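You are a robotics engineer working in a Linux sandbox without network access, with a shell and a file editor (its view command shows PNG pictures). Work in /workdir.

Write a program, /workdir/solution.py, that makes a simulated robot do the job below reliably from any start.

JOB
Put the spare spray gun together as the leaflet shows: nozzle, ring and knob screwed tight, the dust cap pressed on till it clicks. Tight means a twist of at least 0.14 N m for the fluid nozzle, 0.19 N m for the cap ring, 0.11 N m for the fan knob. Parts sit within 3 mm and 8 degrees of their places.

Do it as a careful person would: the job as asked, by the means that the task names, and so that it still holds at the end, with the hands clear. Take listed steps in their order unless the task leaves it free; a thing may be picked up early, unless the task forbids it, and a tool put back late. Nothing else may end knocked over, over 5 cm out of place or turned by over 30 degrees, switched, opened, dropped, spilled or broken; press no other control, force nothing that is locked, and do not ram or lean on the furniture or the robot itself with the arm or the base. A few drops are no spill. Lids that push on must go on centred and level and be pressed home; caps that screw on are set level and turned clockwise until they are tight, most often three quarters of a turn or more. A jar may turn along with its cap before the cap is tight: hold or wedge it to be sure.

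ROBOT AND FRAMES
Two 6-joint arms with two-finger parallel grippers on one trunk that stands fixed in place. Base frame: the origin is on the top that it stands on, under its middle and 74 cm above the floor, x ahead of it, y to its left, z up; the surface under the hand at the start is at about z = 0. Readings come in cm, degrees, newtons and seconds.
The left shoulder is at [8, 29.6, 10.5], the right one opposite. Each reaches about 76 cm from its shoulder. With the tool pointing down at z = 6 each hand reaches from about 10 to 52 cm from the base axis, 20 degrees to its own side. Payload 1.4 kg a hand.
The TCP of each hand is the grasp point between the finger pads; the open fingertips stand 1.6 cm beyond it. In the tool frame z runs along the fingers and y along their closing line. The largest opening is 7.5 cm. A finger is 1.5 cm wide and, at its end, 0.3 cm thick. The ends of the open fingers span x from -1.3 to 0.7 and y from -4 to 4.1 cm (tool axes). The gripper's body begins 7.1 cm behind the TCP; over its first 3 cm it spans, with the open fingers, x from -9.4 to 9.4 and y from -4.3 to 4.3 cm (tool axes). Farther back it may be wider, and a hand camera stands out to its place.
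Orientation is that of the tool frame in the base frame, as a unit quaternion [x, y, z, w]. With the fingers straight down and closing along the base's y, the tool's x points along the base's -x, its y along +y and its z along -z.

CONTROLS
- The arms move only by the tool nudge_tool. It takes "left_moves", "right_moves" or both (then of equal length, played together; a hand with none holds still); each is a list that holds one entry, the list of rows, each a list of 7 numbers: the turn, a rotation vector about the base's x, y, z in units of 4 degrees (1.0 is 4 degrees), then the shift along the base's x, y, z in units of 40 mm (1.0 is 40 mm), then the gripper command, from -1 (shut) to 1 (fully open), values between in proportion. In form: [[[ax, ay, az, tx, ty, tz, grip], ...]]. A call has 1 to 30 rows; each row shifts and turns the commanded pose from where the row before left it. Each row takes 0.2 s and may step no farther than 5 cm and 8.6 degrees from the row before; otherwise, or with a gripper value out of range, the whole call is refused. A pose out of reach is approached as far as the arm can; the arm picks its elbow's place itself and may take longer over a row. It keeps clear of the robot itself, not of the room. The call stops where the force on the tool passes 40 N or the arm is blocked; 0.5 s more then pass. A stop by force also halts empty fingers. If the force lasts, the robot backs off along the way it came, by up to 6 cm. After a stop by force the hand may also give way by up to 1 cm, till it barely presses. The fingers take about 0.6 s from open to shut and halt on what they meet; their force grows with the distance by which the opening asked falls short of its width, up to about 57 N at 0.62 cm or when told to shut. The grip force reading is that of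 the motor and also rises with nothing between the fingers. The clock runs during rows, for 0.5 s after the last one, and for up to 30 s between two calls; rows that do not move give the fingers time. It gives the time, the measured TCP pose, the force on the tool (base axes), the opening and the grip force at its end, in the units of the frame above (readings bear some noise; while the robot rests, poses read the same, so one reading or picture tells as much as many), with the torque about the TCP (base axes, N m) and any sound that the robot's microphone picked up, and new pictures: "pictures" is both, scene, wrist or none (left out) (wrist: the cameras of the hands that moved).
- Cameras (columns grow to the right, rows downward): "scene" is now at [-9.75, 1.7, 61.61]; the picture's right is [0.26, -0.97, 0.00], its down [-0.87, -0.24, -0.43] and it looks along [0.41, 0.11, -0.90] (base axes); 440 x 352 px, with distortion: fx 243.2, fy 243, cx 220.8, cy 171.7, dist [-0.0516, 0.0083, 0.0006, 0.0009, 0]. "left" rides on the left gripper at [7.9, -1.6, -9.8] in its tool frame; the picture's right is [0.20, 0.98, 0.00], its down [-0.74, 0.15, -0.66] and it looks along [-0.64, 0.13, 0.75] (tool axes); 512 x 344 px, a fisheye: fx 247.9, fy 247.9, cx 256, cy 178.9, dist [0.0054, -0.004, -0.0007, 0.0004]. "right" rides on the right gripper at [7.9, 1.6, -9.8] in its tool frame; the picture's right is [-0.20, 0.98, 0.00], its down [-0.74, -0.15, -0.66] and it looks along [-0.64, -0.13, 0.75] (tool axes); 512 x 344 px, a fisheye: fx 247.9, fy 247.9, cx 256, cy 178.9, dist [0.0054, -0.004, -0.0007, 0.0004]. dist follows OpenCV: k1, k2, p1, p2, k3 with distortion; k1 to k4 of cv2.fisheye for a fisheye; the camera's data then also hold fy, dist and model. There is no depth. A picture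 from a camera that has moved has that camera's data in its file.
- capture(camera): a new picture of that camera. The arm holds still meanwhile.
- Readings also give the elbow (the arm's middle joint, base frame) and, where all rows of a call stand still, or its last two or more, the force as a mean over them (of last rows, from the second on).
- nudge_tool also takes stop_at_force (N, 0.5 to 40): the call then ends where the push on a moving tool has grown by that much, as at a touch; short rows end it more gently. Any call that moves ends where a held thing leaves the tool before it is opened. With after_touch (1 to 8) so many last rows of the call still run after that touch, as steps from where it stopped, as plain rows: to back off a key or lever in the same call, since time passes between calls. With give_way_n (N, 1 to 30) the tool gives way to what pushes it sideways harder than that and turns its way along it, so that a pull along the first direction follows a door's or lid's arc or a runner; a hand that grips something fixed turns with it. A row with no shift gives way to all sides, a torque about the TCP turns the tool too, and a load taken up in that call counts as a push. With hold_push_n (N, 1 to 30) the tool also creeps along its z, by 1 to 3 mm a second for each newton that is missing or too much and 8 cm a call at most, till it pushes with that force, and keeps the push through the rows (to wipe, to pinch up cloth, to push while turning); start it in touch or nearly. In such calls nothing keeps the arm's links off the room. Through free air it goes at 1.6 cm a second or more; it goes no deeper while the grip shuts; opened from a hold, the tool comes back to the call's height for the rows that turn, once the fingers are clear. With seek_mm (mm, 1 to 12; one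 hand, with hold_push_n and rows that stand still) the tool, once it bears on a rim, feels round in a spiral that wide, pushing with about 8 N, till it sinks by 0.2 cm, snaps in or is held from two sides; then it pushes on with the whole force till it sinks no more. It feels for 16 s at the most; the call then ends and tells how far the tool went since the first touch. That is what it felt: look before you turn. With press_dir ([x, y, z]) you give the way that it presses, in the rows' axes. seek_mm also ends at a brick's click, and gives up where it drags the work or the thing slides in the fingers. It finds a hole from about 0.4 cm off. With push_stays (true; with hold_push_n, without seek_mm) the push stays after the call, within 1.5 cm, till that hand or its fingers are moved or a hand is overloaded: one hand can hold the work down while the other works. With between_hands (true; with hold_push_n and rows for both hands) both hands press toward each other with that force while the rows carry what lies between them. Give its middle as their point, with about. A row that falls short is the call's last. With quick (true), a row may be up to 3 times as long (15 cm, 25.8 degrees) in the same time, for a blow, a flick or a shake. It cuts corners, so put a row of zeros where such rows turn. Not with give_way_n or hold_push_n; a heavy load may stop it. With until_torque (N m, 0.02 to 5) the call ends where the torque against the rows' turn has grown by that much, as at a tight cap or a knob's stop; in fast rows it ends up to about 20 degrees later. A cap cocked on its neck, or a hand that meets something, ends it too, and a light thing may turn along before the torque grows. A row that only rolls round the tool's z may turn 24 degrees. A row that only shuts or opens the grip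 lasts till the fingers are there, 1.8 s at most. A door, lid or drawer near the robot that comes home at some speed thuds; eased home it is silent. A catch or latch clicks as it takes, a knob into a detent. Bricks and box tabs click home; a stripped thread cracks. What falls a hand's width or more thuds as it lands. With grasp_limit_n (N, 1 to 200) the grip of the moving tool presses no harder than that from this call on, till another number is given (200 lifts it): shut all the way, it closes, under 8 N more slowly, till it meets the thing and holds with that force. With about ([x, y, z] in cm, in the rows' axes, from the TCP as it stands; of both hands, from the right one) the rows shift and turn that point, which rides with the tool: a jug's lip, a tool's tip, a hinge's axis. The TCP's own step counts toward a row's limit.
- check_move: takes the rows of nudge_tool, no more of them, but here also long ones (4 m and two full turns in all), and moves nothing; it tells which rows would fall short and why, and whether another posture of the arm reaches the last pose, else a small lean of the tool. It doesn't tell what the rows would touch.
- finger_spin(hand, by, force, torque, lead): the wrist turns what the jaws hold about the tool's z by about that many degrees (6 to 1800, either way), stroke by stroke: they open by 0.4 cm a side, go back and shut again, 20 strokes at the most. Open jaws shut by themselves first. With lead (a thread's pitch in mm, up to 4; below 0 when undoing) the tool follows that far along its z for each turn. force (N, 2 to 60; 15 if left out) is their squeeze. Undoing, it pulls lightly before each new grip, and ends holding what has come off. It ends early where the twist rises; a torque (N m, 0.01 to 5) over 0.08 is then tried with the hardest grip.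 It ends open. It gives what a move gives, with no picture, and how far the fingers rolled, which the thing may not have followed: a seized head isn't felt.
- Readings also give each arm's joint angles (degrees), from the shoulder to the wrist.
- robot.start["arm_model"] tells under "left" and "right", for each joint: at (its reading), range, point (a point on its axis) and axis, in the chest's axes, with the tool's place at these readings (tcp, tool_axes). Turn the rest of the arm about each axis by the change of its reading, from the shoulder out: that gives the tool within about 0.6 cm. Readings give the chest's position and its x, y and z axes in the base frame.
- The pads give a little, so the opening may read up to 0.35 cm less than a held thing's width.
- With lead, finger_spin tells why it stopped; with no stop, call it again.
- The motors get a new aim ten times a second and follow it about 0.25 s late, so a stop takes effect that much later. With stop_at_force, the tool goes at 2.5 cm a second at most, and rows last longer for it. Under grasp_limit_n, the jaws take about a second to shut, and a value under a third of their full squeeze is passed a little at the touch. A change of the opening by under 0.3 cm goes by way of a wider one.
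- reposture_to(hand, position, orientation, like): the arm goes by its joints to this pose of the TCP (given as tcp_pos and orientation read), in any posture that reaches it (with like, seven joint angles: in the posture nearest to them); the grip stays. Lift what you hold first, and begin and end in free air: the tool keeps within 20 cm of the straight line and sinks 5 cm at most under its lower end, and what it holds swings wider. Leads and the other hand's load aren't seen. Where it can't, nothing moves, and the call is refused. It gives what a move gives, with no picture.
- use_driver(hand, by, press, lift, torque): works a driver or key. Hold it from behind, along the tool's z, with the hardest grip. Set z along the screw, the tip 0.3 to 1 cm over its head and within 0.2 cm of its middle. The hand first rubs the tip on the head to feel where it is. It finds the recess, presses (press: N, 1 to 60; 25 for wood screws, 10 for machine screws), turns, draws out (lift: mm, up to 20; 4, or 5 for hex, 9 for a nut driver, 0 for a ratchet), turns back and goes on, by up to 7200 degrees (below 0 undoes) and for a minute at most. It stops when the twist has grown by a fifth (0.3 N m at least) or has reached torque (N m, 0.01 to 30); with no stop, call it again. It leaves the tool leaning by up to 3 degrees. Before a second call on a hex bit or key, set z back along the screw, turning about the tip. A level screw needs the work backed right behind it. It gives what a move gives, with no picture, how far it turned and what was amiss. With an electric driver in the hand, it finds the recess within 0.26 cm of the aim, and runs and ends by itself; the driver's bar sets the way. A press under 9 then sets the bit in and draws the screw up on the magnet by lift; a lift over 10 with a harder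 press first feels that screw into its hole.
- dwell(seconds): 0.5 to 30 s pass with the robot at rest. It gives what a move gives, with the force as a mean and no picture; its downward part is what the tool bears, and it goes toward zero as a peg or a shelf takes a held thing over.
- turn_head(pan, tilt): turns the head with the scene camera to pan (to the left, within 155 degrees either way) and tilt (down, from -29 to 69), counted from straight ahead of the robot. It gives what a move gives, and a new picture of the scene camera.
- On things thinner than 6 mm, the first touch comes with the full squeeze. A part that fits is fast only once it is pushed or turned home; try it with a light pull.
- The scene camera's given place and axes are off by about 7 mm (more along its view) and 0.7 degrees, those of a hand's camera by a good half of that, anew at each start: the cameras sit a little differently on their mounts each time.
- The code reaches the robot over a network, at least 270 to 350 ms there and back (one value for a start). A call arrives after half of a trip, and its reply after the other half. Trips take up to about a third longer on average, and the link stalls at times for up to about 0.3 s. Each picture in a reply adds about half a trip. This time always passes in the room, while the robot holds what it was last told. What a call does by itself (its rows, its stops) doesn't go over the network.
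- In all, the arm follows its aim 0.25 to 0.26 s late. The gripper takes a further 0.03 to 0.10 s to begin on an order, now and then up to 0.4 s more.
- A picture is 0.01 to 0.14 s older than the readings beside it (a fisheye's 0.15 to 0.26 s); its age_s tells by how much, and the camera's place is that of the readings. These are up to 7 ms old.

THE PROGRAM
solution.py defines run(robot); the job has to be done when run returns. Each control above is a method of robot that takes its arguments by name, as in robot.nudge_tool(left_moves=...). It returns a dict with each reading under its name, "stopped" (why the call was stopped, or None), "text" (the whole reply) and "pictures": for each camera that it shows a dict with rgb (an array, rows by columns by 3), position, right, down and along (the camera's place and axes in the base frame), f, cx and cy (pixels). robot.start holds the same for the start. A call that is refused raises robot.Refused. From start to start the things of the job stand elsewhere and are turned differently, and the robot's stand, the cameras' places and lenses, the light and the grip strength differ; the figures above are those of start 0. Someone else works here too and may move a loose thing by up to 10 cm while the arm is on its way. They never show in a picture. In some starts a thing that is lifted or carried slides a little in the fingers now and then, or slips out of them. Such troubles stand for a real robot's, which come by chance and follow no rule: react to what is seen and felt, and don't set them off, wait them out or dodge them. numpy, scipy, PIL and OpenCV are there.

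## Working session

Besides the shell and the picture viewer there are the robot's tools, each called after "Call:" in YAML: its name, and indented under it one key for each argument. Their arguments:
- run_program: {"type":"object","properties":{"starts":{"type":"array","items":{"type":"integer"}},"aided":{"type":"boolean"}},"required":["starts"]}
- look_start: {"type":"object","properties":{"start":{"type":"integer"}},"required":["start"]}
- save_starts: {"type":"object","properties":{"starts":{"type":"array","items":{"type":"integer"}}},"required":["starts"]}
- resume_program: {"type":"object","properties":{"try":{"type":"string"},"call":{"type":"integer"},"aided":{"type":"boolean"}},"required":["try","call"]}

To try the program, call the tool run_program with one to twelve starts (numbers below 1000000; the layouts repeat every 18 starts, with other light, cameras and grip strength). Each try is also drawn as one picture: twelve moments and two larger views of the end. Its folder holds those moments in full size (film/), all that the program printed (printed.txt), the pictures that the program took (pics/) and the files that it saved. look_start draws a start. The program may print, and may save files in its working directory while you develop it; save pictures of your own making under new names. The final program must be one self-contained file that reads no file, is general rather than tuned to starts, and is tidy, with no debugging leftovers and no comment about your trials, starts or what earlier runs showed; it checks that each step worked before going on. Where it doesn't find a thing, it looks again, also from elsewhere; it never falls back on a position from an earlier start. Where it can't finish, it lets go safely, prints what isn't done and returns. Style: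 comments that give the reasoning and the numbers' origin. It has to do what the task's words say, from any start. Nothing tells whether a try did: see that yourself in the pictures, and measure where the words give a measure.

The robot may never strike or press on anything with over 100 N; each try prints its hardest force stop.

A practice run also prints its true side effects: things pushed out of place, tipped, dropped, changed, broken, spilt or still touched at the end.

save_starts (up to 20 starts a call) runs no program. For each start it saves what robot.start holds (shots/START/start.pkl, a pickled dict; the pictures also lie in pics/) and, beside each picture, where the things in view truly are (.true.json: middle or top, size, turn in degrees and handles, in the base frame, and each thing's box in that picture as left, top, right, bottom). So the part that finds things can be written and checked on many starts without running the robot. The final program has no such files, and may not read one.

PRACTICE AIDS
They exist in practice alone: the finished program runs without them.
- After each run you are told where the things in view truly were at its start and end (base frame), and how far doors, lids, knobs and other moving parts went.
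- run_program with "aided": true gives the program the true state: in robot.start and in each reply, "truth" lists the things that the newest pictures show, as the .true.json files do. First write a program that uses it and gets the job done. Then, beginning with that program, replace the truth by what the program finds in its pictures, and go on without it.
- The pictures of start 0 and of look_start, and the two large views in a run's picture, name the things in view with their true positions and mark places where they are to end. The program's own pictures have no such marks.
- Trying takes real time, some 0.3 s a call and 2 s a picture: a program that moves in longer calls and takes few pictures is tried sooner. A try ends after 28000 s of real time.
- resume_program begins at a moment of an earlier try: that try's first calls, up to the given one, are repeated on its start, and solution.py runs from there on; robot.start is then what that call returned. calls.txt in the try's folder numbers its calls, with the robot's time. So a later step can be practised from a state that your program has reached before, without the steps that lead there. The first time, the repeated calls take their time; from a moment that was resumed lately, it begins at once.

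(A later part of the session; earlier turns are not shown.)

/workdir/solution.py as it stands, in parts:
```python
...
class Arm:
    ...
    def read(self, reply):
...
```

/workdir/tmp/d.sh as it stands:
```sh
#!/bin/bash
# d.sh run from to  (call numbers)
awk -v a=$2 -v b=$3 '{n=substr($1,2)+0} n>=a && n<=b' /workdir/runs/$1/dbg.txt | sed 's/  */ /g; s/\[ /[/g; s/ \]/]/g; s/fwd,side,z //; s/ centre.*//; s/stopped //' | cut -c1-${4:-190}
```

Call:
run_program:
  starts: [155,171,172,173,174,175,176,177,178,179,180,181]
  aided: true

```text
start 155: the program ran to its end; ended at 1160 s after 461 calls; force stops 0; side effects: none; picture: runs/055_start155/film.png
truly, at the start (base frame, cm): air baffle middle [33.5, 18.1, 2.2], turned -83.0 degrees; nozzle seal middle [34.2, 12.0, 2.0], turned -83.0 degrees; air cap middle [14.7, 7.0, 1.8], turned -77.0 degrees; fluid nozzle middle [17.5, -5.9, 1.1], turned 20.0 degrees; cap ring middle [27.4, -21.5, 1.4], turned 104.0 degrees; fan knob middle [16.6, -23.2, 1.1], turned 137.0 degrees; peg board middle [33.9, 15.2, 1.2], turned -83.0 degrees; leaflet middle [56.5, 7.9, 13.3], turned -94.0 degrees; sealed lacquer tin middle [65.5, -49.0, 3.9], turned -130.0 degrees; painted swatch middle [66.5, 56.0, 0.9], turned -65.0 degrees
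truly, at the end (base frame, cm): air cap middle [25.5, 4.0, 17.8], turned -89.0 degrees; fluid nozzle middle [25.5, 4.0, 17.5], turned 1.0 degrees; cap ring middle [25.5, 4.0, 15.4], turned -174.0 degrees; dust cap middle [25.5, 4.0, 18.6], turned -15.0 degrees; fan knob middle [25.5, -2.6, 13.1], turned -85.0 degrees; peg board middle [33.8, 15.2, 1.2], turned -83.0 degrees; leaflet middle [56.5, 7.9, 13.3], turned -94.0 degrees
time 1159.9 calls 461

start 171: the program ran to its end; ended at 1070 s after 443 calls; force stops 0; side effects: none; picture: runs/055_start171/film.png
truly, at the start (base frame, cm): air baffle middle [31.7, 29.1, 2.2], turned -85.0 degrees; nozzle seal middle [32.2, 23.0, 2.0], turned -85.0 degrees; air cap middle [14.9, -7.1, 1.8], turned 108.0 degrees; fluid nozzle middle [35.4, 14.1, 1.1], turned 22.0 degrees; cap ring middle [24.2, -33.6, 1.4], turned 94.0 degrees; dust cap middle [22.9, 16.4, 1.7], turned 128.0 degrees; fan knob middle [47.8, -15.6, 1.1], turned -136.0 degrees; peg board middle [32.0, 26.1, 1.2], turned -85.0 degrees; leaflet middle [54.2, 15.3, 13.3], turned -88.0 degrees; sealed lacquer tin middle [65.5, -49.0, 3.9], turned -130.0 degrees; painted swatch middle [66.5, 56.0, 0.9], turned -65.0 degrees
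truly, at the end (base frame, cm): cap ring middle [25.5, 4.0, 15.4], turned -168.0 degrees; dust cap middle [25.5, 4.0, 18.6], turned 160.0 degrees; fan knob middle [25.5, -2.6, 13.1], turned -101.0 degrees; peg board middle [32.0, 26.2, 1.2], turned -85.0 degrees; leaflet middle [54.2, 15.3, 13.3], turned -88.0 degrees
time 1069.9 calls 443

start 172: the program ran to its end; ended at 1179 s after 491 calls; force stops 0; side effects: none; picture: runs/055_start172/film.png
truly, at the start (base frame, cm): air baffle middle [16.5, 4.4, 2.2], turned -81.0 degrees; nozzle seal middle [17.5, -1.8, 2.0], turned -81.0 degrees; air cap middle [26.0, -29.0, 1.8], turned 40.0 degrees; fluid nozzle middle [35.0, -25.4, 1.1], turned -128.0 degrees; cap ring middle [37.7, -7.0, 1.4], turned 74.0 degrees; dust cap middle [50.1, -23.6, 1.7], turned -51.0 degrees; fan knob middle [30.1, -1.3, 1.1], turned -44.0 degrees; painted swatch middle [21.6, 51.3, 0.9], turned -20.0 degrees; leaflet middle [54.4, 0.4, 13.3], turned -51.0 degrees; peg board middle [17.0, 1.4, 1.2], turned -81.0 degrees
truly, at the end (base frame, cm): air cap middle [29.3, -14.5, 17.8], turned 131.0 degrees; cap ring middle [29.3, -14.5, 15.4], turned 86.0 degrees; dust cap middle [29.3, -14.5, 18.6], turned -46.0 degrees; fan knob middle [34.0, -19.2, 13.1], turned -44.0 degrees
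time 1178.7 calls 491

start 173: the program ran to its end; ended at 1083 s after 434 calls; force stops 0; side effects: none; picture: runs/055_start173/film.png
truly, at the start (base frame, cm): air baffle middle [33.5, 18.1, 2.2], turned -83.0 degrees; nozzle seal middle [34.2, 12.0, 2.0], turned -83.0 degrees; air cap middle [14.7, 7.0, 1.8], turned -77.0 degrees; fluid nozzle middle [17.5, -5.9, 1.1], turned 20.0 degrees; cap ring middle [27.4, -21.5, 1.4], turned 104.0 degrees; fan knob middle [16.6, -23.2, 1.1], turned 137.0 degrees; peg board middle [33.9, 15.2, 1.2], turned -83.0 degrees; leaflet middle [56.5, 7.9, 13.3], turned -94.0 degrees; sealed lacquer tin middle [65.5, -49.0, 3.9], turned -130.0 degrees; painted swatch middle [66.5, 56.0, 0.9], turned -65.0 degrees
truly, at the end (base frame, cm): cap ring middle [25.5, 4.0, 15.4], turned -166.0 degrees; dust cap middle [25.5, 4.0, 18.6], turned 18.0 degrees; fan knob middle [25.5, -2.6, 13.1], turned -89.0 degrees; peg board middle [33.9, 15.2, 1.2], turned -83.0 degrees; leaflet middle [56.5, 7.9, 13.3], turned -94.0 degrees
time 1083.2 calls 434

start 174: the program ran to its end; ended at 1098 s after 441 calls; force stops 0; side effects: none; picture: runs/055_start174/film.png
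truly, at the start (base frame, cm): air baffle middle [36.0, 33.8, 2.2], turned -87.0 degrees; nozzle seal middle [36.3, 27.6, 2.0], turned -87.0 degrees; air cap middle [10.7, -14.8, 1.8], turned 115.0 degrees; fluid nozzle middle [26.0, 4.3, 1.1], turned 13.0 degrees; cap ring middle [9.5, -5.0, 1.4], turned -133.0 degrees; dust cap middle [16.7, 11.2, 1.7], turned 97.0 degrees; fan knob middle [31.4, 0.5, 1.1], turned -40.0 degrees; peg board middle [36.2, 30.8, 1.2], turned -87.0 degrees; leaflet middle [61.3, 6.4, 13.3], turned -72.0 degrees; sealed lacquer tin middle [70.5, -39.0, 3.9], turned -130.0 degrees
truly, at the end (base frame, cm): cap ring middle [30.5, 14.0, 15.4], turned 18.0 degrees; dust cap middle [30.5, 14.0, 18.6], turned 95.0 degrees; fan knob middle [30.5, 7.4, 13.1], turned -77.0 degrees; peg board middle [36.2, 30.8, 1.2], turned -87.0 degrees
time 1097.5 calls 441

start 175: the program ran to its end; ended at 1111 s after 462 calls; force stops 0; side effects: none; picture: runs/055_start175/film.png
truly, at the start (base frame, cm): air baffle middle [18.7, 22.6, 2.2], turned -101.0 degrees; nozzle seal middle [17.6, 16.5, 2.0], turned -101.0 degrees; air cap middle [37.4, 18.0, 1.8], turned -176.0 degrees; fluid nozzle middle [34.9, 29.4, 1.1], turned 41.0 degrees; cap ring middle [13.9, -1.5, 1.4], turned 165.0 degrees; dust cap middle [21.8, -30.5, 1.7], turned 150.0 degrees; fan knob middle [22.0, 3.4, 1.1], turned -123.0 degrees; leaflet middle [58.9, 20.4, 13.3], turned -82.0 degrees; peg board middle [18.2, 19.7, 1.2], turned -101.0 degrees; sealed lacquer tin middle [70.5, -44.0, 3.9], turned -130.0 degrees
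truly, at the end (base frame, cm): cap ring middle [30.5, 9.0, 15.4], turned -170.0 degrees; dust cap middle [30.5, 9.0, 18.6], turned 12.0 degrees; fan knob middle [30.5, 2.4, 13.1], turned -105.0 degrees; peg board middle [18.2, 19.7, 1.2], turned -101.0 degrees; leaflet middle [58.9, 20.4, 13.3], turned -82.0 degrees
time 1110.7 calls 462

start 176: the program ran to its end; ended at 1056 s after 410 calls; force stops 0; side effects: none; picture: runs/055_start176/film.png
truly, at the start (base frame, cm): air baffle middle [21.2, 38.1, 2.2], turned -122.0 degrees; air cap middle [31.8, -24.9, 1.8], turned -149.0 degrees; fluid nozzle middle [21.6, 2.9, 1.1], turned 97.0 degrees; cap ring middle [14.7, -4.7, 1.4], turned 160.0 degrees; dust cap middle [33.9, 7.8, 1.7], turned 91.0 degrees; fan knob middle [28.5, 28.4, 1.1], turned -122.0 degrees; leaflet middle [53.5, 22.7, 13.3], turned -88.0 degrees; peg board middle [19.6, 35.6, 1.2], turned -122.0 degrees; sealed lacquer tin middle [65.5, -39.0, 3.9], turned -130.0 degrees
truly, at the end (base frame, cm): cap ring middle [25.5, 14.0, 15.4], turned -158.0 degrees; dust cap middle [25.5, 14.0, 18.6], turned 35.0 degrees; fan knob middle [25.5, 7.4, 13.1], turned 144.0 degrees; peg board middle [19.6, 35.6, 1.2], turned -122.0 degrees; leaflet middle [53.5, 22.7, 13.3], turned -88.0 degrees
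time 1055.5 calls 410

start 177: the program ran to its end; ended at 1072 s after 448 calls; force stops 0; side effects: none; picture: runs/055_start177/film.png
truly, at the start (base frame, cm): air baffle middle [16.9, 21.7, 2.2], turned -66.0 degrees; nozzle seal middle [19.4, 16.0, 2.0], turned -66.0 degrees; air cap middle [27.3, -13.9, 1.8], turned -136.0 degrees; fluid nozzle middle [37.2, 34.5, 1.1], turned 14.0 degrees; cap ring middle [28.7, -26.6, 1.4], turned -143.0 degrees; dust cap middle [18.9, 3.1, 1.7], turned 70.0 degrees; fan knob middle [36.3, -12.6, 1.1], turned -99.0 degrees; peg board middle [18.1, 18.9, 1.2], turned -66.0 degrees; leaflet middle [56.6, -3.9, 13.3], turned -92.0 degrees; sealed lacquer tin middle [65.5, -49.0, 3.9], turned -130.0 degrees; painted swatch middle [66.5, 56.0, 0.9], turned -65.0 degrees
truly, at the end (base frame, cm): air baffle middle [25.5, 4.1, 15.6], turned 173.0 degrees; air cap middle [25.5, 4.0, 17.8], turned -90.0 degrees; fluid nozzle middle [25.5, 4.0, 17.5], turned -50.0 degrees; cap ring middle [25.5, 4.0, 15.4], turned -71.0 degrees; dust cap middle [25.5, 4.0, 18.6], turned 136.0 degrees; fan knob middle [25.5, -2.6, 13.1], turned -69.0 degrees; peg board middle [18.1, 18.9, 1.2], turned -66.0 degrees
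time 1072.2 calls 448

start 178: the program ran to its end; ended at 1286 s after 542 calls; force stops 0; side effects: none; picture: runs/055_start178/film.png
truly, at the start (base frame, cm): air baffle middle [31.3, 46.8, 2.2], turned -89.0 degrees; nozzle seal middle [31.4, 40.6, 2.0], turned -89.0 degrees; air cap middle [25.3, 3.4, 1.8], turned 55.0 degrees; fluid nozzle middle [22.3, 30.3, 1.1], turned -130.0 degrees; cap ring middle [21.3, -15.4, 1.4], turned -179.0 degrees; dust cap middle [37.6, 9.6, 1.7], turned 38.0 degrees; fan knob middle [45.8, 6.6, 1.1], turned 12.0 degrees; peg board middle [31.4, 43.8, 1.2], turned -89.0 degrees; sealed lacquer tin middle [70.5, -34.0, 3.9], turned -130.0 degrees; leaflet middle [57.1, 31.9, 13.3], turned -93.0 degrees
truly, at the end (base frame, cm): cap ring middle [30.5, 19.0, 15.4], turned -143.0 degrees; dust cap middle [30.5, 19.0, 18.6], turned 110.0 degrees; fan knob middle [30.5, 12.4, 13.1], turned 49.0 degrees; peg board middle [31.3, 43.9, 1.2], turned -90.0 degrees; leaflet middle [57.1, 31.9, 13.3], turned -93.0 degrees
time 1285.9 calls 542

start 179: the program ran to its end; ended at 1184 s after 503 calls; force stops 0; side effects: none; picture: runs/055_start179/film.png
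truly, at the start (base frame, cm): air baffle middle [14.4, -6.9, 2.2], turned -69.0 degrees; nozzle seal middle [16.6, -12.7, 2.0], turned -69.0 degrees; air cap middle [46.6, -47.8, 1.8], turned -100.0 degrees; fluid nozzle middle [48.0, -14.3, 1.1], turned -151.0 degrees; cap ring middle [43.6, -34.7, 1.4], turned -113.0 degrees; dust cap middle [52.1, -35.9, 1.7], turned 129.0 degrees; fan knob middle [35.0, -32.5, 1.1], turned 115.0 degrees; painted swatch middle [28.6, 44.2, 0.9], turned -20.0 degrees; peg board middle [15.5, -9.7, 1.2], turned -69.0 degrees; leaflet middle [60.3, 0.2, 13.3], turned -51.0 degrees
truly, at the end (base frame, cm): fluid nozzle middle [36.4, -21.6, 17.5], turned -164.0 degrees; cap ring middle [36.4, -21.6, 15.4], turned -172.0 degrees; dust cap middle [36.4, -21.6, 18.6], turned 150.0 degrees; fan knob middle [41.1, -26.2, 13.1], turned 142.0 degrees; painted swatch middle [28.6, 44.2, 0.9], turned -20.0 degrees; peg board middle [15.5, -9.7, 1.2], turned -69.0 degrees
time 1183.8 calls 503

start 180: the program ran to its end; ended at 1139 s after 460 calls; force stops 0; side effects: none; picture: runs/055_start180/film.png
truly, at the start (base frame, cm): air baffle middle [27.6, 42.6, 2.2], turned -83.0 degrees; nozzle seal middle [28.4, 36.5, 2.0], turned -83.0 degrees; air cap middle [13.0, 15.7, 1.8], turned -116.0 degrees; fluid nozzle middle [39.0, 17.0, 1.1], turned -32.0 degrees; cap ring middle [38.8, -16.4, 1.4], turned 117.0 degrees; dust cap middle [34.2, 3.5, 1.7], turned 67.0 degrees; fan knob middle [25.4, 5.2, 1.1], turned -107.0 degrees; leaflet middle [58.6, 31.2, 13.3], turned -83.0 degrees; peg board middle [28.0, 39.6, 1.2], turned -83.0 degrees; sealed lacquer tin middle [70.5, -34.0, 3.9], turned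 -130.0 degrees
truly, at the end (base frame, cm): cap ring middle [30.5, 19.0, 15.4], turned 142.0 degrees; dust cap middle [30.5, 19.0, 18.6], turned 30.0 degrees; fan knob middle [30.5, 12.4, 13.1], turned -86.0 degrees; peg board middle [28.0, 39.6, 1.2], turned -83.0 degrees; leaflet middle [58.6, 31.2, 13.3], turned -83.0 degrees
time 1139.0 calls 460

start 181: the program ran to its end; ended at 1092 s after 444 calls; force stops 0; side effects: none; picture: runs/055_start181/film.png
truly, at the start (base frame, cm): air baffle middle [29.5, 30.0, 2.2], turned -59.0 degrees; nozzle seal middle [32.8, 24.7, 2.0], turned -59.0 degrees; air cap middle [27.6, -23.4, 1.8], turned -117.0 degrees; fluid nozzle middle [21.2, 32.0, 1.1], turned 136.0 degrees; cap ring middle [41.8, 4.2, 1.4], turned -16.0 degrees; dust cap middle [11.6, -11.5, 1.7], turned 149.0 degrees; fan knob middle [44.7, 22.4, 1.1], turned -168.0 degrees; peg board middle [31.1, 27.4, 1.2], turned -59.0 degrees; leaflet middle [61.0, 13.1, 13.3], turned -87.0 degrees; sealed lacquer tin middle [70.5, -44.0, 3.9], turned -130.0 degrees
truly, at the end (base frame, cm): cap ring middle [30.5, 9.0, 15.4], turned 50.0 degrees; dust cap middle [30.5, 9.0, 18.6], turned -161.0 degrees; fan knob middle [30.5, 2.4, 13.1], turned 125.0 degrees; peg board middle [31.1, 27.4, 1.2], turned -59.0 degrees; leaflet middle [61.0, 13.1, 13.3], turned -87.0 degrees
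time 1092.0 calls 444
```

```bash
cd /workdir; python tmp/sum.py 055 | cut -c1-200; bash tmp/d.sh 055_start155 265 345 150 | grep -v "horns\|gun True" | head -50
```

```text
055_start155 horns 1.0 @ 461 snap@ ['362'] z [15.6, 16.2, 17.5, 17.8, 15.4, 18.6, 13.1] M [0.46, 0.52, 0.38] F 19 stars 3
      [68 144s] PRINT the fluid nozzle is not where it was seen
      [84 197s] PRINT a pose is out of the left arm's reach
      [285 694s] put down dust cap
055_start171 horns 1.0 @ 443 snap@ ['339'] z [15.6, 16.2, 17.5, 17.8, 15.4, 18.6, 13.1] M [0.46, 0.57, 0.45] F 20 stars 0
      [80 151s] PRINT the fingers closed to 0.0 cm on the fluid nozzle
      [84 157s] PRINT something holds the left hand back
055_start172 horns -4.0 @ 491 snap@ ['321'] z [15.6, 16.2, 17.5, 17.8, 15.4, 18.6, 13.1] M [0.44, 0.74, 0.38] F 18 stars 6
055_start173 horns 1.0 @ 434 snap@ ['329'] z [15.6, 16.2, 17.5, 17.8, 15.4, 18.6, 13.1] M [0.44, 0.63, 0.42] F 19 stars 1
      [283 652s] put down dust cap
055_start174 horns -3.0 @ 441 snap@ ['336'] z [15.6, 16.2, 17.5, 17.8, 15.4, 18.6, 13.1] M [0.46, 0.54, 0.38] F 18 stars 1
055_start175 horns -4.0 @ 462 snap@ ['356'] z [15.6, 16.2, 17.5, 17.8, 15.4, 18.6, 13.1] M [0.45, 0.57, 0.49] F 17 stars 0
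      [297 657s] PRINT the air cap has turned
      [298 659s] put down dust cap
055_start176 horns 0.0 @ 410 snap@ ['316'] z [15.6, 16.2, 17.5, 17.8, 15.4, 18.6, 13.1] M [0.44, 0.82, 0.4] F 18 stars 1
      [303 702s]   gun False [-0.  0. -0.  0.  0.  0.]
055_start177 horns 0.0 @ 448 snap@ ['341'] z [15.6, 16.2, 17.5, 17.8, 15.4, 18.6, 13.1] M [0.45, 0.67, 0.36] F 18 stars 2
055_start178 horns -3.0 @ 542 snap@ ['404'] z [15.6, 16.2, 17.5, 17.8, 15.4, 18.6, 13.1] M [0.43, 0.6, 0.36] F 18 stars 0
      [278 600s] PRINT the left arm stopped in row 16 (left hand): the held thing left the tool; the commanded pose is now the measured 
      [283 605s] PRINT the dust cap is not on the gun
      [318 682s] put down dust cap
      [348 762s] put down dust cap
      [418 902s] put down fan knob
055_start179 horns 1.0 @ 503 snap@ ['327'] z [15.6, 16.2, 17.5, 17.8, 15.4, 18.6, 13.1] M [0.42, 0.61, 0.37] F 18 stars 0
      [196 414s] PRINT the right arm stopped in row 4 (right hand): the held thing left the tool; the commanded pose is now the measured
      [197 415s] PRINT the cap ring slipped out of the fingers
055_start180 horns -3.0 @ 460 snap@ ['345'] z [15.6, 16.2, 17.5, 17.8, 15.4, 18.6, 13.1] M [0.43, 0.64, 0.45] F 18 stars 0
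      [103 212s] put down fluid nozzle
      [104 233s] PRINT the left arm stopped in row 25 (left hand): the held thing left the tool; the commanded pose is now the measured 
      [105 234s] PRINT the fluid nozzle slipped out of the fingers
055_start181 horns -2.0 @ 444 snap@ ['329'] z [15.6, 16.2, 17.5, 17.8, 15.4, 18.6, 13.1] M [0.46, 0.55, 0.4] F 20 stars 0
      [79 151s] PRINT the fluid nozzle went out of sight
      [83 159s] PRINT the fluid nozzle lies otherwise than it seemed
      [95 182s] put down fluid nozzle
[265 661s] twist 28>26 at 28 total 1082 M 0.34 [-0.09 0.06 14.02] lean [-0.26 0.31] yaw -15 F [-0.2 -4.5 0.7] gap 4.64 []
[266 662s] twist 26>23 at 26 total 1085 M 0.37 [-0.17 0.04 14.02] lean [0.05 0.44] yaw -17 F [-0.1 -4.4 0.3] gap 4.64 []
[267 664s] twist 23>21 at 23 total 1087 M 0.48 [-0.22 -0.03 14.03] lean [0.25 0.6] yaw -20 F [0.5 -2.5 1.5] gap 4.6 []
[268 665s] twist 21>18 at 22 total 1089 M 0.57 [-0.27 -0.08 14.05] lean [0.24 0.76] yaw -22 F [0.3 -5. -0.9] gap 4.6 []
[272 670s] screwed cap ring [0. 0. 15.44] foot 14.03 lean 0 yaw 70 TRUE [25.5, 4.0, 15.4] foot 14.0 yaw -174.0 tilt 0
[272 670s] PRINT the cap ring is on
[272 670s] plan dust cap 0.00049 right heading -78 pitch -5 [16.74 -36.94 1.69] foot -0.04 lean 0 yaw -0
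[272 670s] take dust cap
[275 681s] look 0.97 [16.34 -37.11 1.87] foot 0.14 lean 0 yaw 0 TRUE [16.4, -37.1, 1.7] foot 0.0 yaw -129.0 tilt 0
[277 683s] look 0.99 [16.34 -37.09 1.9] foot 0.18 lean 0 yaw -0 TRUE [16.4, -37.1, 1.7] foot 0.0 yaw -129.0 tilt 0
[279 685s] look 0.99 [16.35 -37.07 1.99] foot 0.27 lean 0 yaw -0 TRUE [16.4, -37.1, 1.7] foot 0.0 yaw -129.0 tilt 0
[282 690s] shut 3.56 45 F [1.1 -1.2 1.1]
[285 694s] load True change [-0.02 0.04 0.05 -0.54 -0. -0.01] 3.56 TRUE [16.5, -37.2, 6.8] foot 5.0 yaw -129.0 tilt 1
[285 694s] put down dust cap
[285 694s] plan dust cap 0.74 right heading 59 pitch 40 [28. -20. 1.73] foot 0.00 lean 0 yaw 103
[285 694s] plan dust cap 0.72 right heading -65 pitch 40 [28. -36. 1.73] foot 0.00 lean 0 yaw 63
[285 694s] plan dust cap 0.74 left heading -67 pitch 30 [16. -12. 1.73] foot 0.00 lean 0 yaw 169
[285 694s] plan dust cap 0.75 right heading -22 pitch 40 [40. -28. 1.73] foot 0.00 lean 0 yaw 41
[285 694s] plan dust cap 0.75 right heading 94 pitch 40 [12. 0. 1.73] foot 0.00 lean 0 yaw 157
[285 694s] plan dust cap 0.75 right heading 15 pitch 40 [32. -12. 1.73] foot 0.00 lean 0 yaw 113
[295 726s] at [12. 0. 1.73] foot 0.00 lean 0 yaw 157
[295 726s] plan dust cap 0.75 right heading 104 pitch 40 [12. 0. 1.73] foot 0.00 lean 0 yaw 157
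[295 726s] take dust cap
[297 732s] look 0.97 [11.96 0.02 1.84] foot 0.12 lean 0 yaw 157 TRUE [12.0, -0.1, 1.7] foot 0.0 yaw 28.0 tilt 0
[299 734s] look 0.75 [11.92 -0.01 1.87] foot 0.14 lean 0 yaw 157 TRUE [12.0, -0.1, 1.7] foot 0.0 yaw 28.0 tilt 0
[301 736s] look 0.41 [11.94 -0.04 1.86] foot 0.14 lean 1 yaw 157 TRUE [12.0, -0.1, 1.7] foot 0.0 yaw 28.0 tilt 0
[305 743s] shut 3.56 45 F [-0.1 -0.6 0.1]
[308 746s] load True change [-0.02 -0. 0.01 -0.17 -0.04 -0.] 3.56 TRUE [12.1, -0.4, 6.2] foot 4.5 yaw 28.0 tilt 0
[310 752s] load True change [0. -0.02 -0.01 0.09 -0.07 -0.] [-0.03 0.15 21.94] lean [-0.38 -0.59] yaw 113 F [-1.4 -0.5 0.] gap 3.56 TRUE [25.4, 4.1, 2
[312 754s] load True change [-0.01 -0.01 -0.01 -0.05 -0.09 -0.] [-0.07 0. 19.87] lean [0.15 -0.07] yaw 112 F [1.6 -0.2 0.7] gap 3.56 TRUE [25.5, 4.0, 
[315 758s] load True change [-0. -0. -0. -0.06 -0.05 -0.] [-0.12 0.09 19.14] lean [-0.14 -0.27] yaw 113 F [0.7 0.3 0.1] gap 3.56 TRUE [25.4, 4.0, 20.8
[317 761s] from [-0.03 0.02 18.84] lean [-0.29 0.48] yaw 113 F [2.2 1.9 0.9] gap 3.56
[318 763s] sink [0.06 0.02 18.48] lean [-0.32 -0.21] yaw 112 F [1.2 1.7 3.7] gap 3.56
[319 764s] sink [0.08 0.03 18.47] lean [-0.67 -0.02] yaw 113 F [0.9 1.8 3.3] gap 3.56
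[321 767s] load True change [0. -0.01 0. 0.16 0.05 0.] [-0.02 0.07 21.84] lean [-0.34 -0.1] yaw 113 F [-0.8 -2.4 -3.1] gap 3.56 TRUE [25.4, 4.0, 23.5]
[323 769s] load True change [-0. 0. -0. -0.05 -0.02 -0.01] [-0.05 -0.17 19.9] lean [0.46 0.3] yaw 112 F [0.9 4. 2.5] gap 3.56 TRUE [25.6, 3.9, 21.6] f
[326 773s] load True change [-0. -0. -0. -0.09 -0.08 -0.] [-0.05 0.11 18.95] lean [-0.23 -0.05] yaw 112 F [-0.5 -2.7 -2.5] gap 3.56 TRUE [25.4, 4.0, 2
[328 776s] from [-0.04 0.03 19.] lean [-0.39 0.23] yaw 112 F [1.5 1.7 1.] gap 3.56
[329 778s] sink [0.06 0.06 18.44] lean [-0.41 -0.13] yaw 113 F [1.3 1.9 2.8] gap 3.56
[330 780s] sink [0.06 0.03 18.39] lean [-1.12 -0.03] yaw 113 F [0.9 0.6 4.3] gap 3.56
[332 782s] load True change [0.01 -0.01 0. 0.08 -0.03 -0.] [0.23 0.08 21.66] lean [-0.43 -0.33] yaw 113 F [-2. -1.9 -2.9] gap 3.56 TRUE [25.5, 4.2, 23
[334 784s] load True change [-0. 0. 0. -0.02 -0.04 -0.01] [-0.08 0.08 19.94] lean [0.22 0.13] yaw 113 F [2.2 1.3 2.] gap 3.56 TRUE [25.4, 4.0, 21.6] f
[341 793s] load True change [-0.01 0.01 0. 0.01 -0.01 -0.01] [-0.01 -0.26 18.96] lean [-0.01 0.23] yaw 113 F [1.2 3.2 2.3] gap 3.56 TRUE [25.7, 3.9, 2
[342 795s] from [-0. 0.05 18.98] lean [-0.25 -0.6] yaw 113 F [0.4 3.4 1.4] gap 3.56
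[343 797s] sink [-0.1 -0.03 18.32] lean [0.29 0.1] yaw 112 F [1.5 2.3 1.] gap 3.56
[344 799s] sink [-0.1 -0.09 17.55] lean [0.34 0.1] yaw 112 F [1.1 2.1 2.2] gap 3.56
[345 801s] sink [-0.02 -0.02 17.03] lean [-0.31 0.15] yaw 112 F [2.5 3.4 2.4] gap 3.56
```

```bash
cd /workdir && awk 'length>120' src/*.py | head; cat build.sh; ./build.sh && wc -l solution.py && python -c "import ast;ast.parse(open('solution.py').read())" && grep -n -i -E "dbg|debug|pickle|open\(|truth|start [0-9]|run [0-9]" solution.py | head -20
```

```text
#!/bin/bash
# usage: build.sh [extra files]
cd /workdir; cat src/[a-y]_*.py "$@" > solution.py; python -m py_compile solution.py && wc -l solution.py
2483 solution.py
2483 solution.py
```

Call:
run_program:
  starts: [182,183,184,185,186,187,188,189,190,191,192,193]
  aided: false

```text
start 182: the program ran to its end; ended at 1062 s after 431 calls; force stops 0; side effects: none; picture: runs/056_start182/film.png
truly, at the start (base frame, cm): air baffle middle [26.6, 21.1, 2.2], turned -90.0 degrees; nozzle seal middle [26.6, 14.9, 2.0], turned -90.0 degrees; air cap middle [20.2, 6.2, 1.8], turned 96.0 degrees; fluid nozzle middle [40.3, 1.3, 1.1], turned 143.0 degrees; cap ring middle [35.7, -15.1, 1.4], turned -46.0 degrees; dust cap middle [42.0, -33.6, 1.7], turned 75.0 degrees; fan knob middle [40.2, 11.3, 1.1], turned -102.0 degrees; peg board middle [26.6, 18.1, 1.2], turned -90.0 degrees; leaflet middle [61.2, -6.1, 13.3], turned -104.0 degrees; sealed lacquer tin middle [70.5, -49.0, 3.9], turned -130.0 degrees; painted swatch middle [71.5, 56.0, 0.9], turned -65.0 degrees
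truly, at the end (base frame, cm): air baffle middle [30.5, 4.0, 15.6], turned -81.0 degrees; air cap middle [30.5, 4.0, 17.8], turned 90.0 degrees; fluid nozzle middle [30.5, 4.0, 17.5], turned -167.0 degrees; cap ring middle [30.5, 4.0, 15.4], turned -48.0 degrees; dust cap middle [30.5, 4.0, 18.6], turned 108.0 degrees; fan knob middle [30.5, -2.6, 13.1], turned -104.0 degrees; peg board middle [26.7, 18.2, 1.2], turned -91.0 degrees
the air baffle is on
the nozzle seal is on
the fluid nozzle is on
the air cap is on
the cap ring is on
the dust cap is on
the fan knob is not where it was seen
the fan knob is on
the gun is put together

start 183: the program ran to its end; ended at 1186 s after 527 calls; force stops 0; side effects: none; picture: runs/056_start183/film.png
truly, at the start (base frame, cm): air baffle middle [12.3, -2.6, 2.2], turned -29.0 degrees; nozzle seal middle [17.8, -5.6, 2.0], turned -29.0 degrees; air cap middle [32.7, -5.4, 1.8], turned -88.0 degrees; fluid nozzle middle [10.7, 5.4, 1.1], turned 166.0 degrees; cap ring middle [23.9, -31.1, 1.4], turned -168.0 degrees; dust cap middle [36.9, -29.8, 1.7], turned -42.0 degrees; fan knob middle [39.6, -24.7, 1.1], turned 21.0 degrees; painted swatch middle [21.6, 51.3, 0.9], turned -20.0 degrees; leaflet middle [51.6, 1.2, 13.3], turned -41.0 degrees; peg board middle [15.0, -4.1, 1.2], turned -29.0 degrees
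truly, at the end (base frame, cm): air baffle middle [29.4, -14.6, 15.6], turned -116.0 degrees; air cap middle [29.3, -14.5, 17.8], turned -47.0 degrees; cap ring middle [29.3, -14.5, 15.4], turned -92.0 degrees; dust cap middle [29.3, -14.5, 18.6], turned -44.0 degrees; fan knob middle [34.0, -19.2, 13.1], turned 8.0 degrees; painted swatch middle [21.6, 51.3, 0.9], turned -20.0 degrees; leaflet middle [51.6, 1.2, 13.3], turned -41.0 degrees
the air baffle is on
the nozzle seal is on
the fluid nozzle went out of sight
the fluid nozzle is not where it was seen
the fluid nozzle is on
the air cap is on
the cap ring is on
the dust cap is on
the fan knob is on
the gun is put together

start 184: the program ran to its end; ended at 1063 s after 434 calls; force stops 0; side effects: none; picture: runs/056_start184/film.png
truly, at the start (base frame, cm): air baffle middle [32.2, 31.1, 2.2], turned -89.0 degrees; nozzle seal middle [32.2, 24.9, 2.0], turned -89.0 degrees; air cap middle [12.6, 0.4, 1.8], turned 71.0 degrees; fluid nozzle middle [40.9, 20.9, 1.1], turned 35.0 degrees; cap ring middle [25.8, -16.6, 1.4], turned 174.0 degrees; dust cap middle [40.9, 8.1, 1.7], turned -42.0 degrees; fan knob middle [40.4, -20.3, 1.1], turned -112.0 degrees; peg board middle [32.2, 28.1, 1.2], turned -89.0 degrees; leaflet middle [58.0, -6.8, 13.3], turned -84.0 degrees; sealed lacquer tin middle [70.5, -49.0, 3.9], turned -130.0 degrees; painted swatch middle [71.5, 56.0, 0.9], turned -65.0 degrees
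truly, at the end (base frame, cm): cap ring middle [30.5, 4.0, 15.4], turned -176.0 degrees; dust cap middle [30.5, 4.0, 18.6], turned 28.0 degrees; fan knob middle [30.5, -2.6, 13.1], turned -36.0 degrees; peg board middle [32.2, 28.1, 1.2], turned -89.0 degrees
the air baffle is on
the nozzle seal is on
the fluid nozzle is on
the air cap is on
the cap ring is on
the dust cap is on
the fan knob is on
the gun is put together

start 185: the program ran to its end; ended at 1088 s after 439 calls; force stops 0; side effects: none; picture: runs/056_start185/film.png
truly, at the start (base frame, cm): air baffle middle [20.1, 42.3, 2.2], turned -62.0 degrees; nozzle seal middle [23.0, 36.8, 2.0], turned -62.0 degrees; air cap middle [21.2, 9.9, 1.8], turned 95.0 degrees; fluid nozzle middle [34.0, 31.3, 1.1], turned 8.0 degrees; cap ring middle [31.7, 6.7, 1.4], turned -112.0 degrees; dust cap middle [55.2, -1.7, 1.7], turned -13.0 degrees; fan knob middle [18.7, 17.6, 1.1], turned 83.0 degrees; peg board middle [21.5, 39.7, 1.2], turned -62.0 degrees; leaflet middle [57.2, 27.8, 13.3], turned -76.0 degrees; sealed lacquer tin middle [70.5, -34.0, 3.9], turned -130.0 degrees
truly, at the end (base frame, cm): cap ring middle [30.5, 19.0, 15.4], turned 167.0 degrees; dust cap middle [30.5, 19.0, 18.6], turned -10.0 degrees; fan knob middle [30.5, 12.4, 13.1], turned 112.0 degrees; peg board middle [21.5, 39.7, 1.2], turned -62.0 degrees; leaflet middle [57.2, 27.8, 13.3], turned -76.0 degrees
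the air baffle is on
the nozzle seal is on
the fluid nozzle is on
the air cap is on
the cap ring is on
the dust cap is on
the fan knob is on
the gun is put together

start 186: the program ran to its end; ended at 1135 s after 449 calls; force stops 0; side effects: none; picture: runs/056_start186/film.png
truly, at the start (base frame, cm): air baffle middle [33.5, 45.9, 2.2], turned -91.0 degrees; nozzle seal middle [33.4, 39.7, 2.0], turned -91.0 degrees; air cap middle [31.3, -18.2, 1.8], turned -149.0 degrees; fluid nozzle middle [13.5, 43.5, 1.1], turned 129.0 degrees; cap ring middle [24.1, 28.6, 1.4], turned -65.0 degrees; dust cap middle [13.5, -7.0, 1.7], turned 29.0 degrees; fan knob middle [28.3, 3.4, 1.1], turned 75.0 degrees; peg board middle [33.5, 42.9, 1.2], turned -91.0 degrees; sealed lacquer tin middle [70.5, -34.0, 3.9], turned -130.0 degrees; leaflet middle [55.5, 7.7, 13.3], turned -86.0 degrees
truly, at the end (base frame, cm): cap ring middle [30.5, 19.0, 15.4], turned -39.0 degrees; dust cap middle [30.5, 19.0, 18.6], turned 81.0 degrees; fan knob middle [30.5, 12.4, 13.1], turned 65.0 degrees; peg board middle [33.5, 42.9, 1.2], turned -91.0 degrees; leaflet middle [55.5, 7.7, 13.3], turned -86.0 degrees
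the air baffle is on
the nozzle seal is on
the fluid nozzle is on
the air cap is on
the cap ring is on
the dust cap is on
the fan knob is on
the gun is put together

start 187: the program ran to its end; ended at 1085 s after 438 calls; force stops 0; side effects: none; picture: runs/056_start187/film.png
truly, at the start (base frame, cm): air baffle middle [26.2, 27.3, 2.2], turned -81.0 degrees; nozzle seal middle [27.1, 21.2, 2.0], turned -81.0 degrees; air cap middle [42.2, -31.4, 1.8], turned -123.0 degrees; fluid nozzle middle [38.1, 12.1, 1.1], turned -83.0 degrees; cap ring middle [23.7, -19.7, 1.4], turned 97.0 degrees; dust cap middle [15.4, -8.4, 1.7], turned 4.0 degrees; fan knob middle [31.1, -29.7, 1.1], turned 82.0 degrees; peg board middle [26.6, 24.3, 1.2], turned -81.0 degrees; leaflet middle [54.1, 5.8, 13.3], turned -87.0 degrees; sealed lacquer tin middle [65.5, -49.0, 3.9], turned -130.0 degrees; painted swatch middle [66.5, 56.0, 0.9], turned -65.0 degrees
truly, at the end (base frame, cm): air baffle middle [25.5, 3.9, 15.6], turned -83.0 degrees; nozzle seal middle [25.5, 4.1, 16.2], turned -138.0 degrees; air cap middle [25.5, 4.0, 17.8], turned -91.0 degrees; fluid nozzle middle [25.5, 4.0, 17.5], turned -108.0 degrees; cap ring middle [25.5, 4.0, 15.4], turned 66.0 degrees; dust cap middle [25.5, 4.0, 18.6], turned -31.0 degrees; fan knob middle [25.5, -2.6, 13.1], turned 164.0 degrees; peg board middle [26.6, 24.4, 1.2], turned -81.0 degrees; leaflet middle [54.1, 5.8, 13.3], turned -87.0 degrees
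the air baffle is on
the nozzle seal is on
the fluid nozzle is on
the air cap is on
the cap ring is on
the dust cap is on
the fan knob is on
the gun is put together

start 188: the program ran to its end; ended at 1015 s after 418 calls; force stops 0; side effects: none; picture: runs/056_start188/film.png
truly, at the start (base frame, cm): air baffle middle [21.7, 29.1, 2.2], turned -71.0 degrees; nozzle seal middle [23.7, 23.2, 2.0], turned -71.0 degrees; air cap middle [38.1, 6.9, 1.8], turned 170.0 degrees; fluid nozzle middle [11.2, 12.0, 1.1], turned 57.0 degrees; cap ring middle [33.8, -15.4, 1.4], turned 92.0 degrees; dust cap middle [11.5, -3.8, 1.7], turned 8.0 degrees; fan knob middle [24.7, -13.9, 1.1], turned -108.0 degrees; peg board middle [22.7, 26.3, 1.2], turned -71.0 degrees; leaflet middle [56.7, 2.4, 13.3], turned -93.0 degrees; sealed lacquer tin middle [65.5, -49.0, 3.9], turned -130.0 degrees; painted swatch middle [66.5, 56.0, 0.9], turned -65.0 degrees
truly, at the end (base frame, cm): air baffle middle [25.6, 4.0, 15.6], turned -33.0 degrees; air cap middle [25.5, 4.0, 17.8], turned -87.0 degrees; fluid nozzle middle [25.5, 4.0, 17.5], turned 5.0 degrees; cap ring middle [25.5, 4.0, 15.4], turned 176.0 degrees; dust cap middle [25.5, 4.0, 18.6], turned -45.0 degrees; fan knob middle [25.5, -2.6, 13.1], turned -114.0 degrees; peg board middle [22.7, 26.3, 1.2], turned -71.0 degrees
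the air baffle is on
the nozzle seal is on
the fluid nozzle is on
the air cap is on
the cap ring is on
the dust cap is on
the fan knob is on
the gun is put together

start 189: the program ran to its end; ended at 1046 s after 433 calls; force stops 0; side effects: none; picture: runs/056_start189/film.png
truly, at the start (base frame, cm): air baffle middle [31.7, 29.1, 2.2], turned -85.0 degrees; nozzle seal middle [32.2, 23.0, 2.0], turned -85.0 degrees; air cap middle [14.9, -7.1, 1.8], turned 108.0 degrees; fluid nozzle middle [35.4, 14.1, 1.1], turned 22.0 degrees; cap ring middle [24.2, -33.6, 1.4], turned 94.0 degrees; dust cap middle [22.9, 16.4, 1.7], turned 128.0 degrees; fan knob middle [47.8, -15.6, 1.1], turned -136.0 degrees; peg board middle [32.0, 26.1, 1.2], turned -85.0 degrees; leaflet middle [54.2, 15.3, 13.3], turned -88.0 degrees; sealed lacquer tin middle [65.5, -49.0, 3.9], turned -130.0 degrees; painted swatch middle [66.5, 56.0, 0.9], turned -65.0 degrees
truly, at the end (base frame, cm): cap ring middle [25.5, 4.0, 15.4], turned -147.0 degrees; dust cap middle [25.5, 4.0, 18.6], turned 159.0 degrees; fan knob middle [25.5, -2.6, 13.1], turned -65.0 degrees; peg board middle [31.9, 26.1, 1.2], turned -85.0 degrees; leaflet middle [54.2, 15.3, 13.3], turned -88.0 degrees
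the air baffle is on
the nozzle seal is on
the fluid nozzle is on
the air cap is on
the cap ring is on
the dust cap is on
the fan knob is on
the gun is put together

start 190: the program ran to its end; ended at 1140 s after 483 calls; force stops 0; side effects: none; picture: runs/056_start190/film.png
truly, at the start (base frame, cm): air baffle middle [16.5, 4.4, 2.2], turned -81.0 degrees; nozzle seal middle [17.5, -1.8, 2.0], turned -81.0 degrees; air cap middle [26.0, -29.0, 1.8], turned 40.0 degrees; fluid nozzle middle [35.0, -25.4, 1.1], turned -128.0 degrees; cap ring middle [37.7, -7.0, 1.4], turned 74.0 degrees; dust cap middle [50.1, -23.6, 1.7], turned -51.0 degrees; fan knob middle [30.1, -1.3, 1.1], turned -44.0 degrees; painted swatch middle [21.6, 51.3, 0.9], turned -20.0 degrees; leaflet middle [54.4, 0.4, 13.3], turned -51.0 degrees; peg board middle [17.0, 1.4, 1.2], turned -81.0 degrees
truly, at the end (base frame, cm): air baffle middle [29.4, -14.5, 15.6], turned -116.0 degrees; air cap middle [29.3, -14.5, 17.8], turned 131.0 degrees; cap ring middle [29.3, -14.5, 15.4], turned 115.0 degrees; dust cap middle [29.3, -14.5, 18.6], turned -48.0 degrees; fan knob middle [34.0, -19.2, 13.1], turned 21.0 degrees; painted swatch middle [21.6, 51.3, 0.9], turned -20.0 degrees
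the air baffle is on
the nozzle seal is on
the fluid nozzle is on
the air cap is on
the cap ring is on
the dust cap is on
the fan knob is on
the gun is put together

start 191: the program ran to its end; ended at 1079 s after 455 calls; force stops 0; side effects: none; picture: runs/056_start191/film.png
truly, at the start (base frame, cm): air baffle middle [33.5, 18.1, 2.2], turned -83.0 degrees; nozzle seal middle [34.2, 12.0, 2.0], turned -83.0 degrees; air cap middle [14.7, 7.0, 1.8], turned -77.0 degrees; fluid nozzle middle [17.5, -5.9, 1.1], turned 20.0 degrees; cap ring middle [27.4, -21.5, 1.4], turned 104.0 degrees; fan knob middle [16.6, -23.2, 1.1], turned 137.0 degrees; peg board middle [33.9, 15.2, 1.2], turned -83.0 degrees; leaflet middle [56.5, 7.9, 13.3], turned -94.0 degrees; sealed lacquer tin middle [65.5, -49.0, 3.9], turned -130.0 degrees; painted swatch middle [66.5, 56.0, 0.9], turned -65.0 degrees
truly, at the end (base frame, cm): air baffle middle [25.5, 3.9, 15.6], turned -96.0 degrees; air cap middle [25.5, 4.0, 17.8], turned -89.0 degrees; fluid nozzle middle [25.5, 4.0, 17.5], turned 8.0 degrees; cap ring middle [25.5, 4.0, 15.4], turned -142.0 degrees; dust cap middle [25.5, 4.0, 18.6], turned 53.0 degrees; fan knob middle [25.5, -2.6, 13.1], turned 91.0 degrees; peg board middle [33.8, 15.2, 1.2], turned -84.0 degrees; leaflet middle [56.5, 7.9, 13.3], turned -94.0 degrees
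the air baffle is on
the nozzle seal is on
the fluid nozzle is on
the air cap is on
the right arm stopped in row 4 (right hand): the held thing left the tool; the commanded pose is now the measured one
the cap ring slipped out of the fingers
the cap ring is on
the dust cap is on
the fan knob is on
the gun is put together

start 192: the program ran to its end; ended at 1089 s after 429 calls; force stops 0; side effects: none; picture: runs/056_start192/film.png
truly, at the start (base frame, cm): air baffle middle [36.0, 33.8, 2.2], turned -87.0 degrees; nozzle seal middle [36.3, 27.6, 2.0], turned -87.0 degrees; air cap middle [10.7, -14.8, 1.8], turned 115.0 degrees; fluid nozzle middle [26.0, 4.3, 1.1], turned 13.0 degrees; cap ring middle [9.5, -5.0, 1.4], turned -133.0 degrees; dust cap middle [16.7, 11.2, 1.7], turned 97.0 degrees; fan knob middle [31.4, 0.5, 1.1], turned -40.0 degrees; peg board middle [36.2, 30.8, 1.2], turned -87.0 degrees; leaflet middle [61.3, 6.4, 13.3], turned -72.0 degrees; sealed lacquer tin middle [70.5, -39.0, 3.9], turned -130.0 degrees
truly, at the end (base frame, cm): cap ring middle [30.5, 14.0, 15.4], turned 18.0 degrees; dust cap middle [30.5, 14.0, 18.6], turned 169.0 degrees; fan knob middle [30.5, 7.4, 13.1], turned -82.0 degrees; peg board middle [36.2, 30.8, 1.2], turned -87.0 degrees
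the air baffle is on
the nozzle seal is on
the fluid nozzle is on
the air cap is on
the cap ring is on
the dust cap is on
the fan knob is on
the gun is put together

start 193: the program ran to its end; ended at 1119 s after 455 calls; force stops 0; side effects: none; picture: runs/056_start193/film.png
truly, at the start (base frame, cm): air baffle middle [18.7, 22.6, 2.2], turned -101.0 degrees; nozzle seal middle [17.6, 16.5, 2.0], turned -101.0 degrees; air cap middle [37.4, 18.0, 1.8], turned -176.0 degrees; fluid nozzle middle [34.9, 29.4, 1.1], turned 41.0 degrees; cap ring middle [13.9, -1.5, 1.4], turned 165.0 degrees; dust cap middle [21.8, -30.5, 1.7], turned 150.0 degrees; fan knob middle [22.0, 3.4, 1.1], turned -123.0 degrees; leaflet middle [58.9, 20.4, 13.3], turned -82.0 degrees; peg board middle [18.2, 19.7, 1.2], turned -101.0 degrees; sealed lacquer tin middle [70.5, -44.0, 3.9], turned -130.0 degrees
truly, at the end (base frame, cm): cap ring middle [30.5, 9.0, 15.4], turned -172.0 degrees; dust cap middle [30.5, 9.0, 18.6], turned -80.0 degrees; fan knob middle [30.5, 2.4, 13.1], turned -122.0 degrees; peg board middle [18.2, 19.7, 1.2], turned -101.0 degrees; leaflet middle [58.9, 20.4, 13.3], turned -82.0 degrees
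the air baffle is on
the nozzle seal is on
the fluid nozzle is on
the air cap is on
the cap ring is on
the dust cap is on
the fan knob is on
the gun is put together
```

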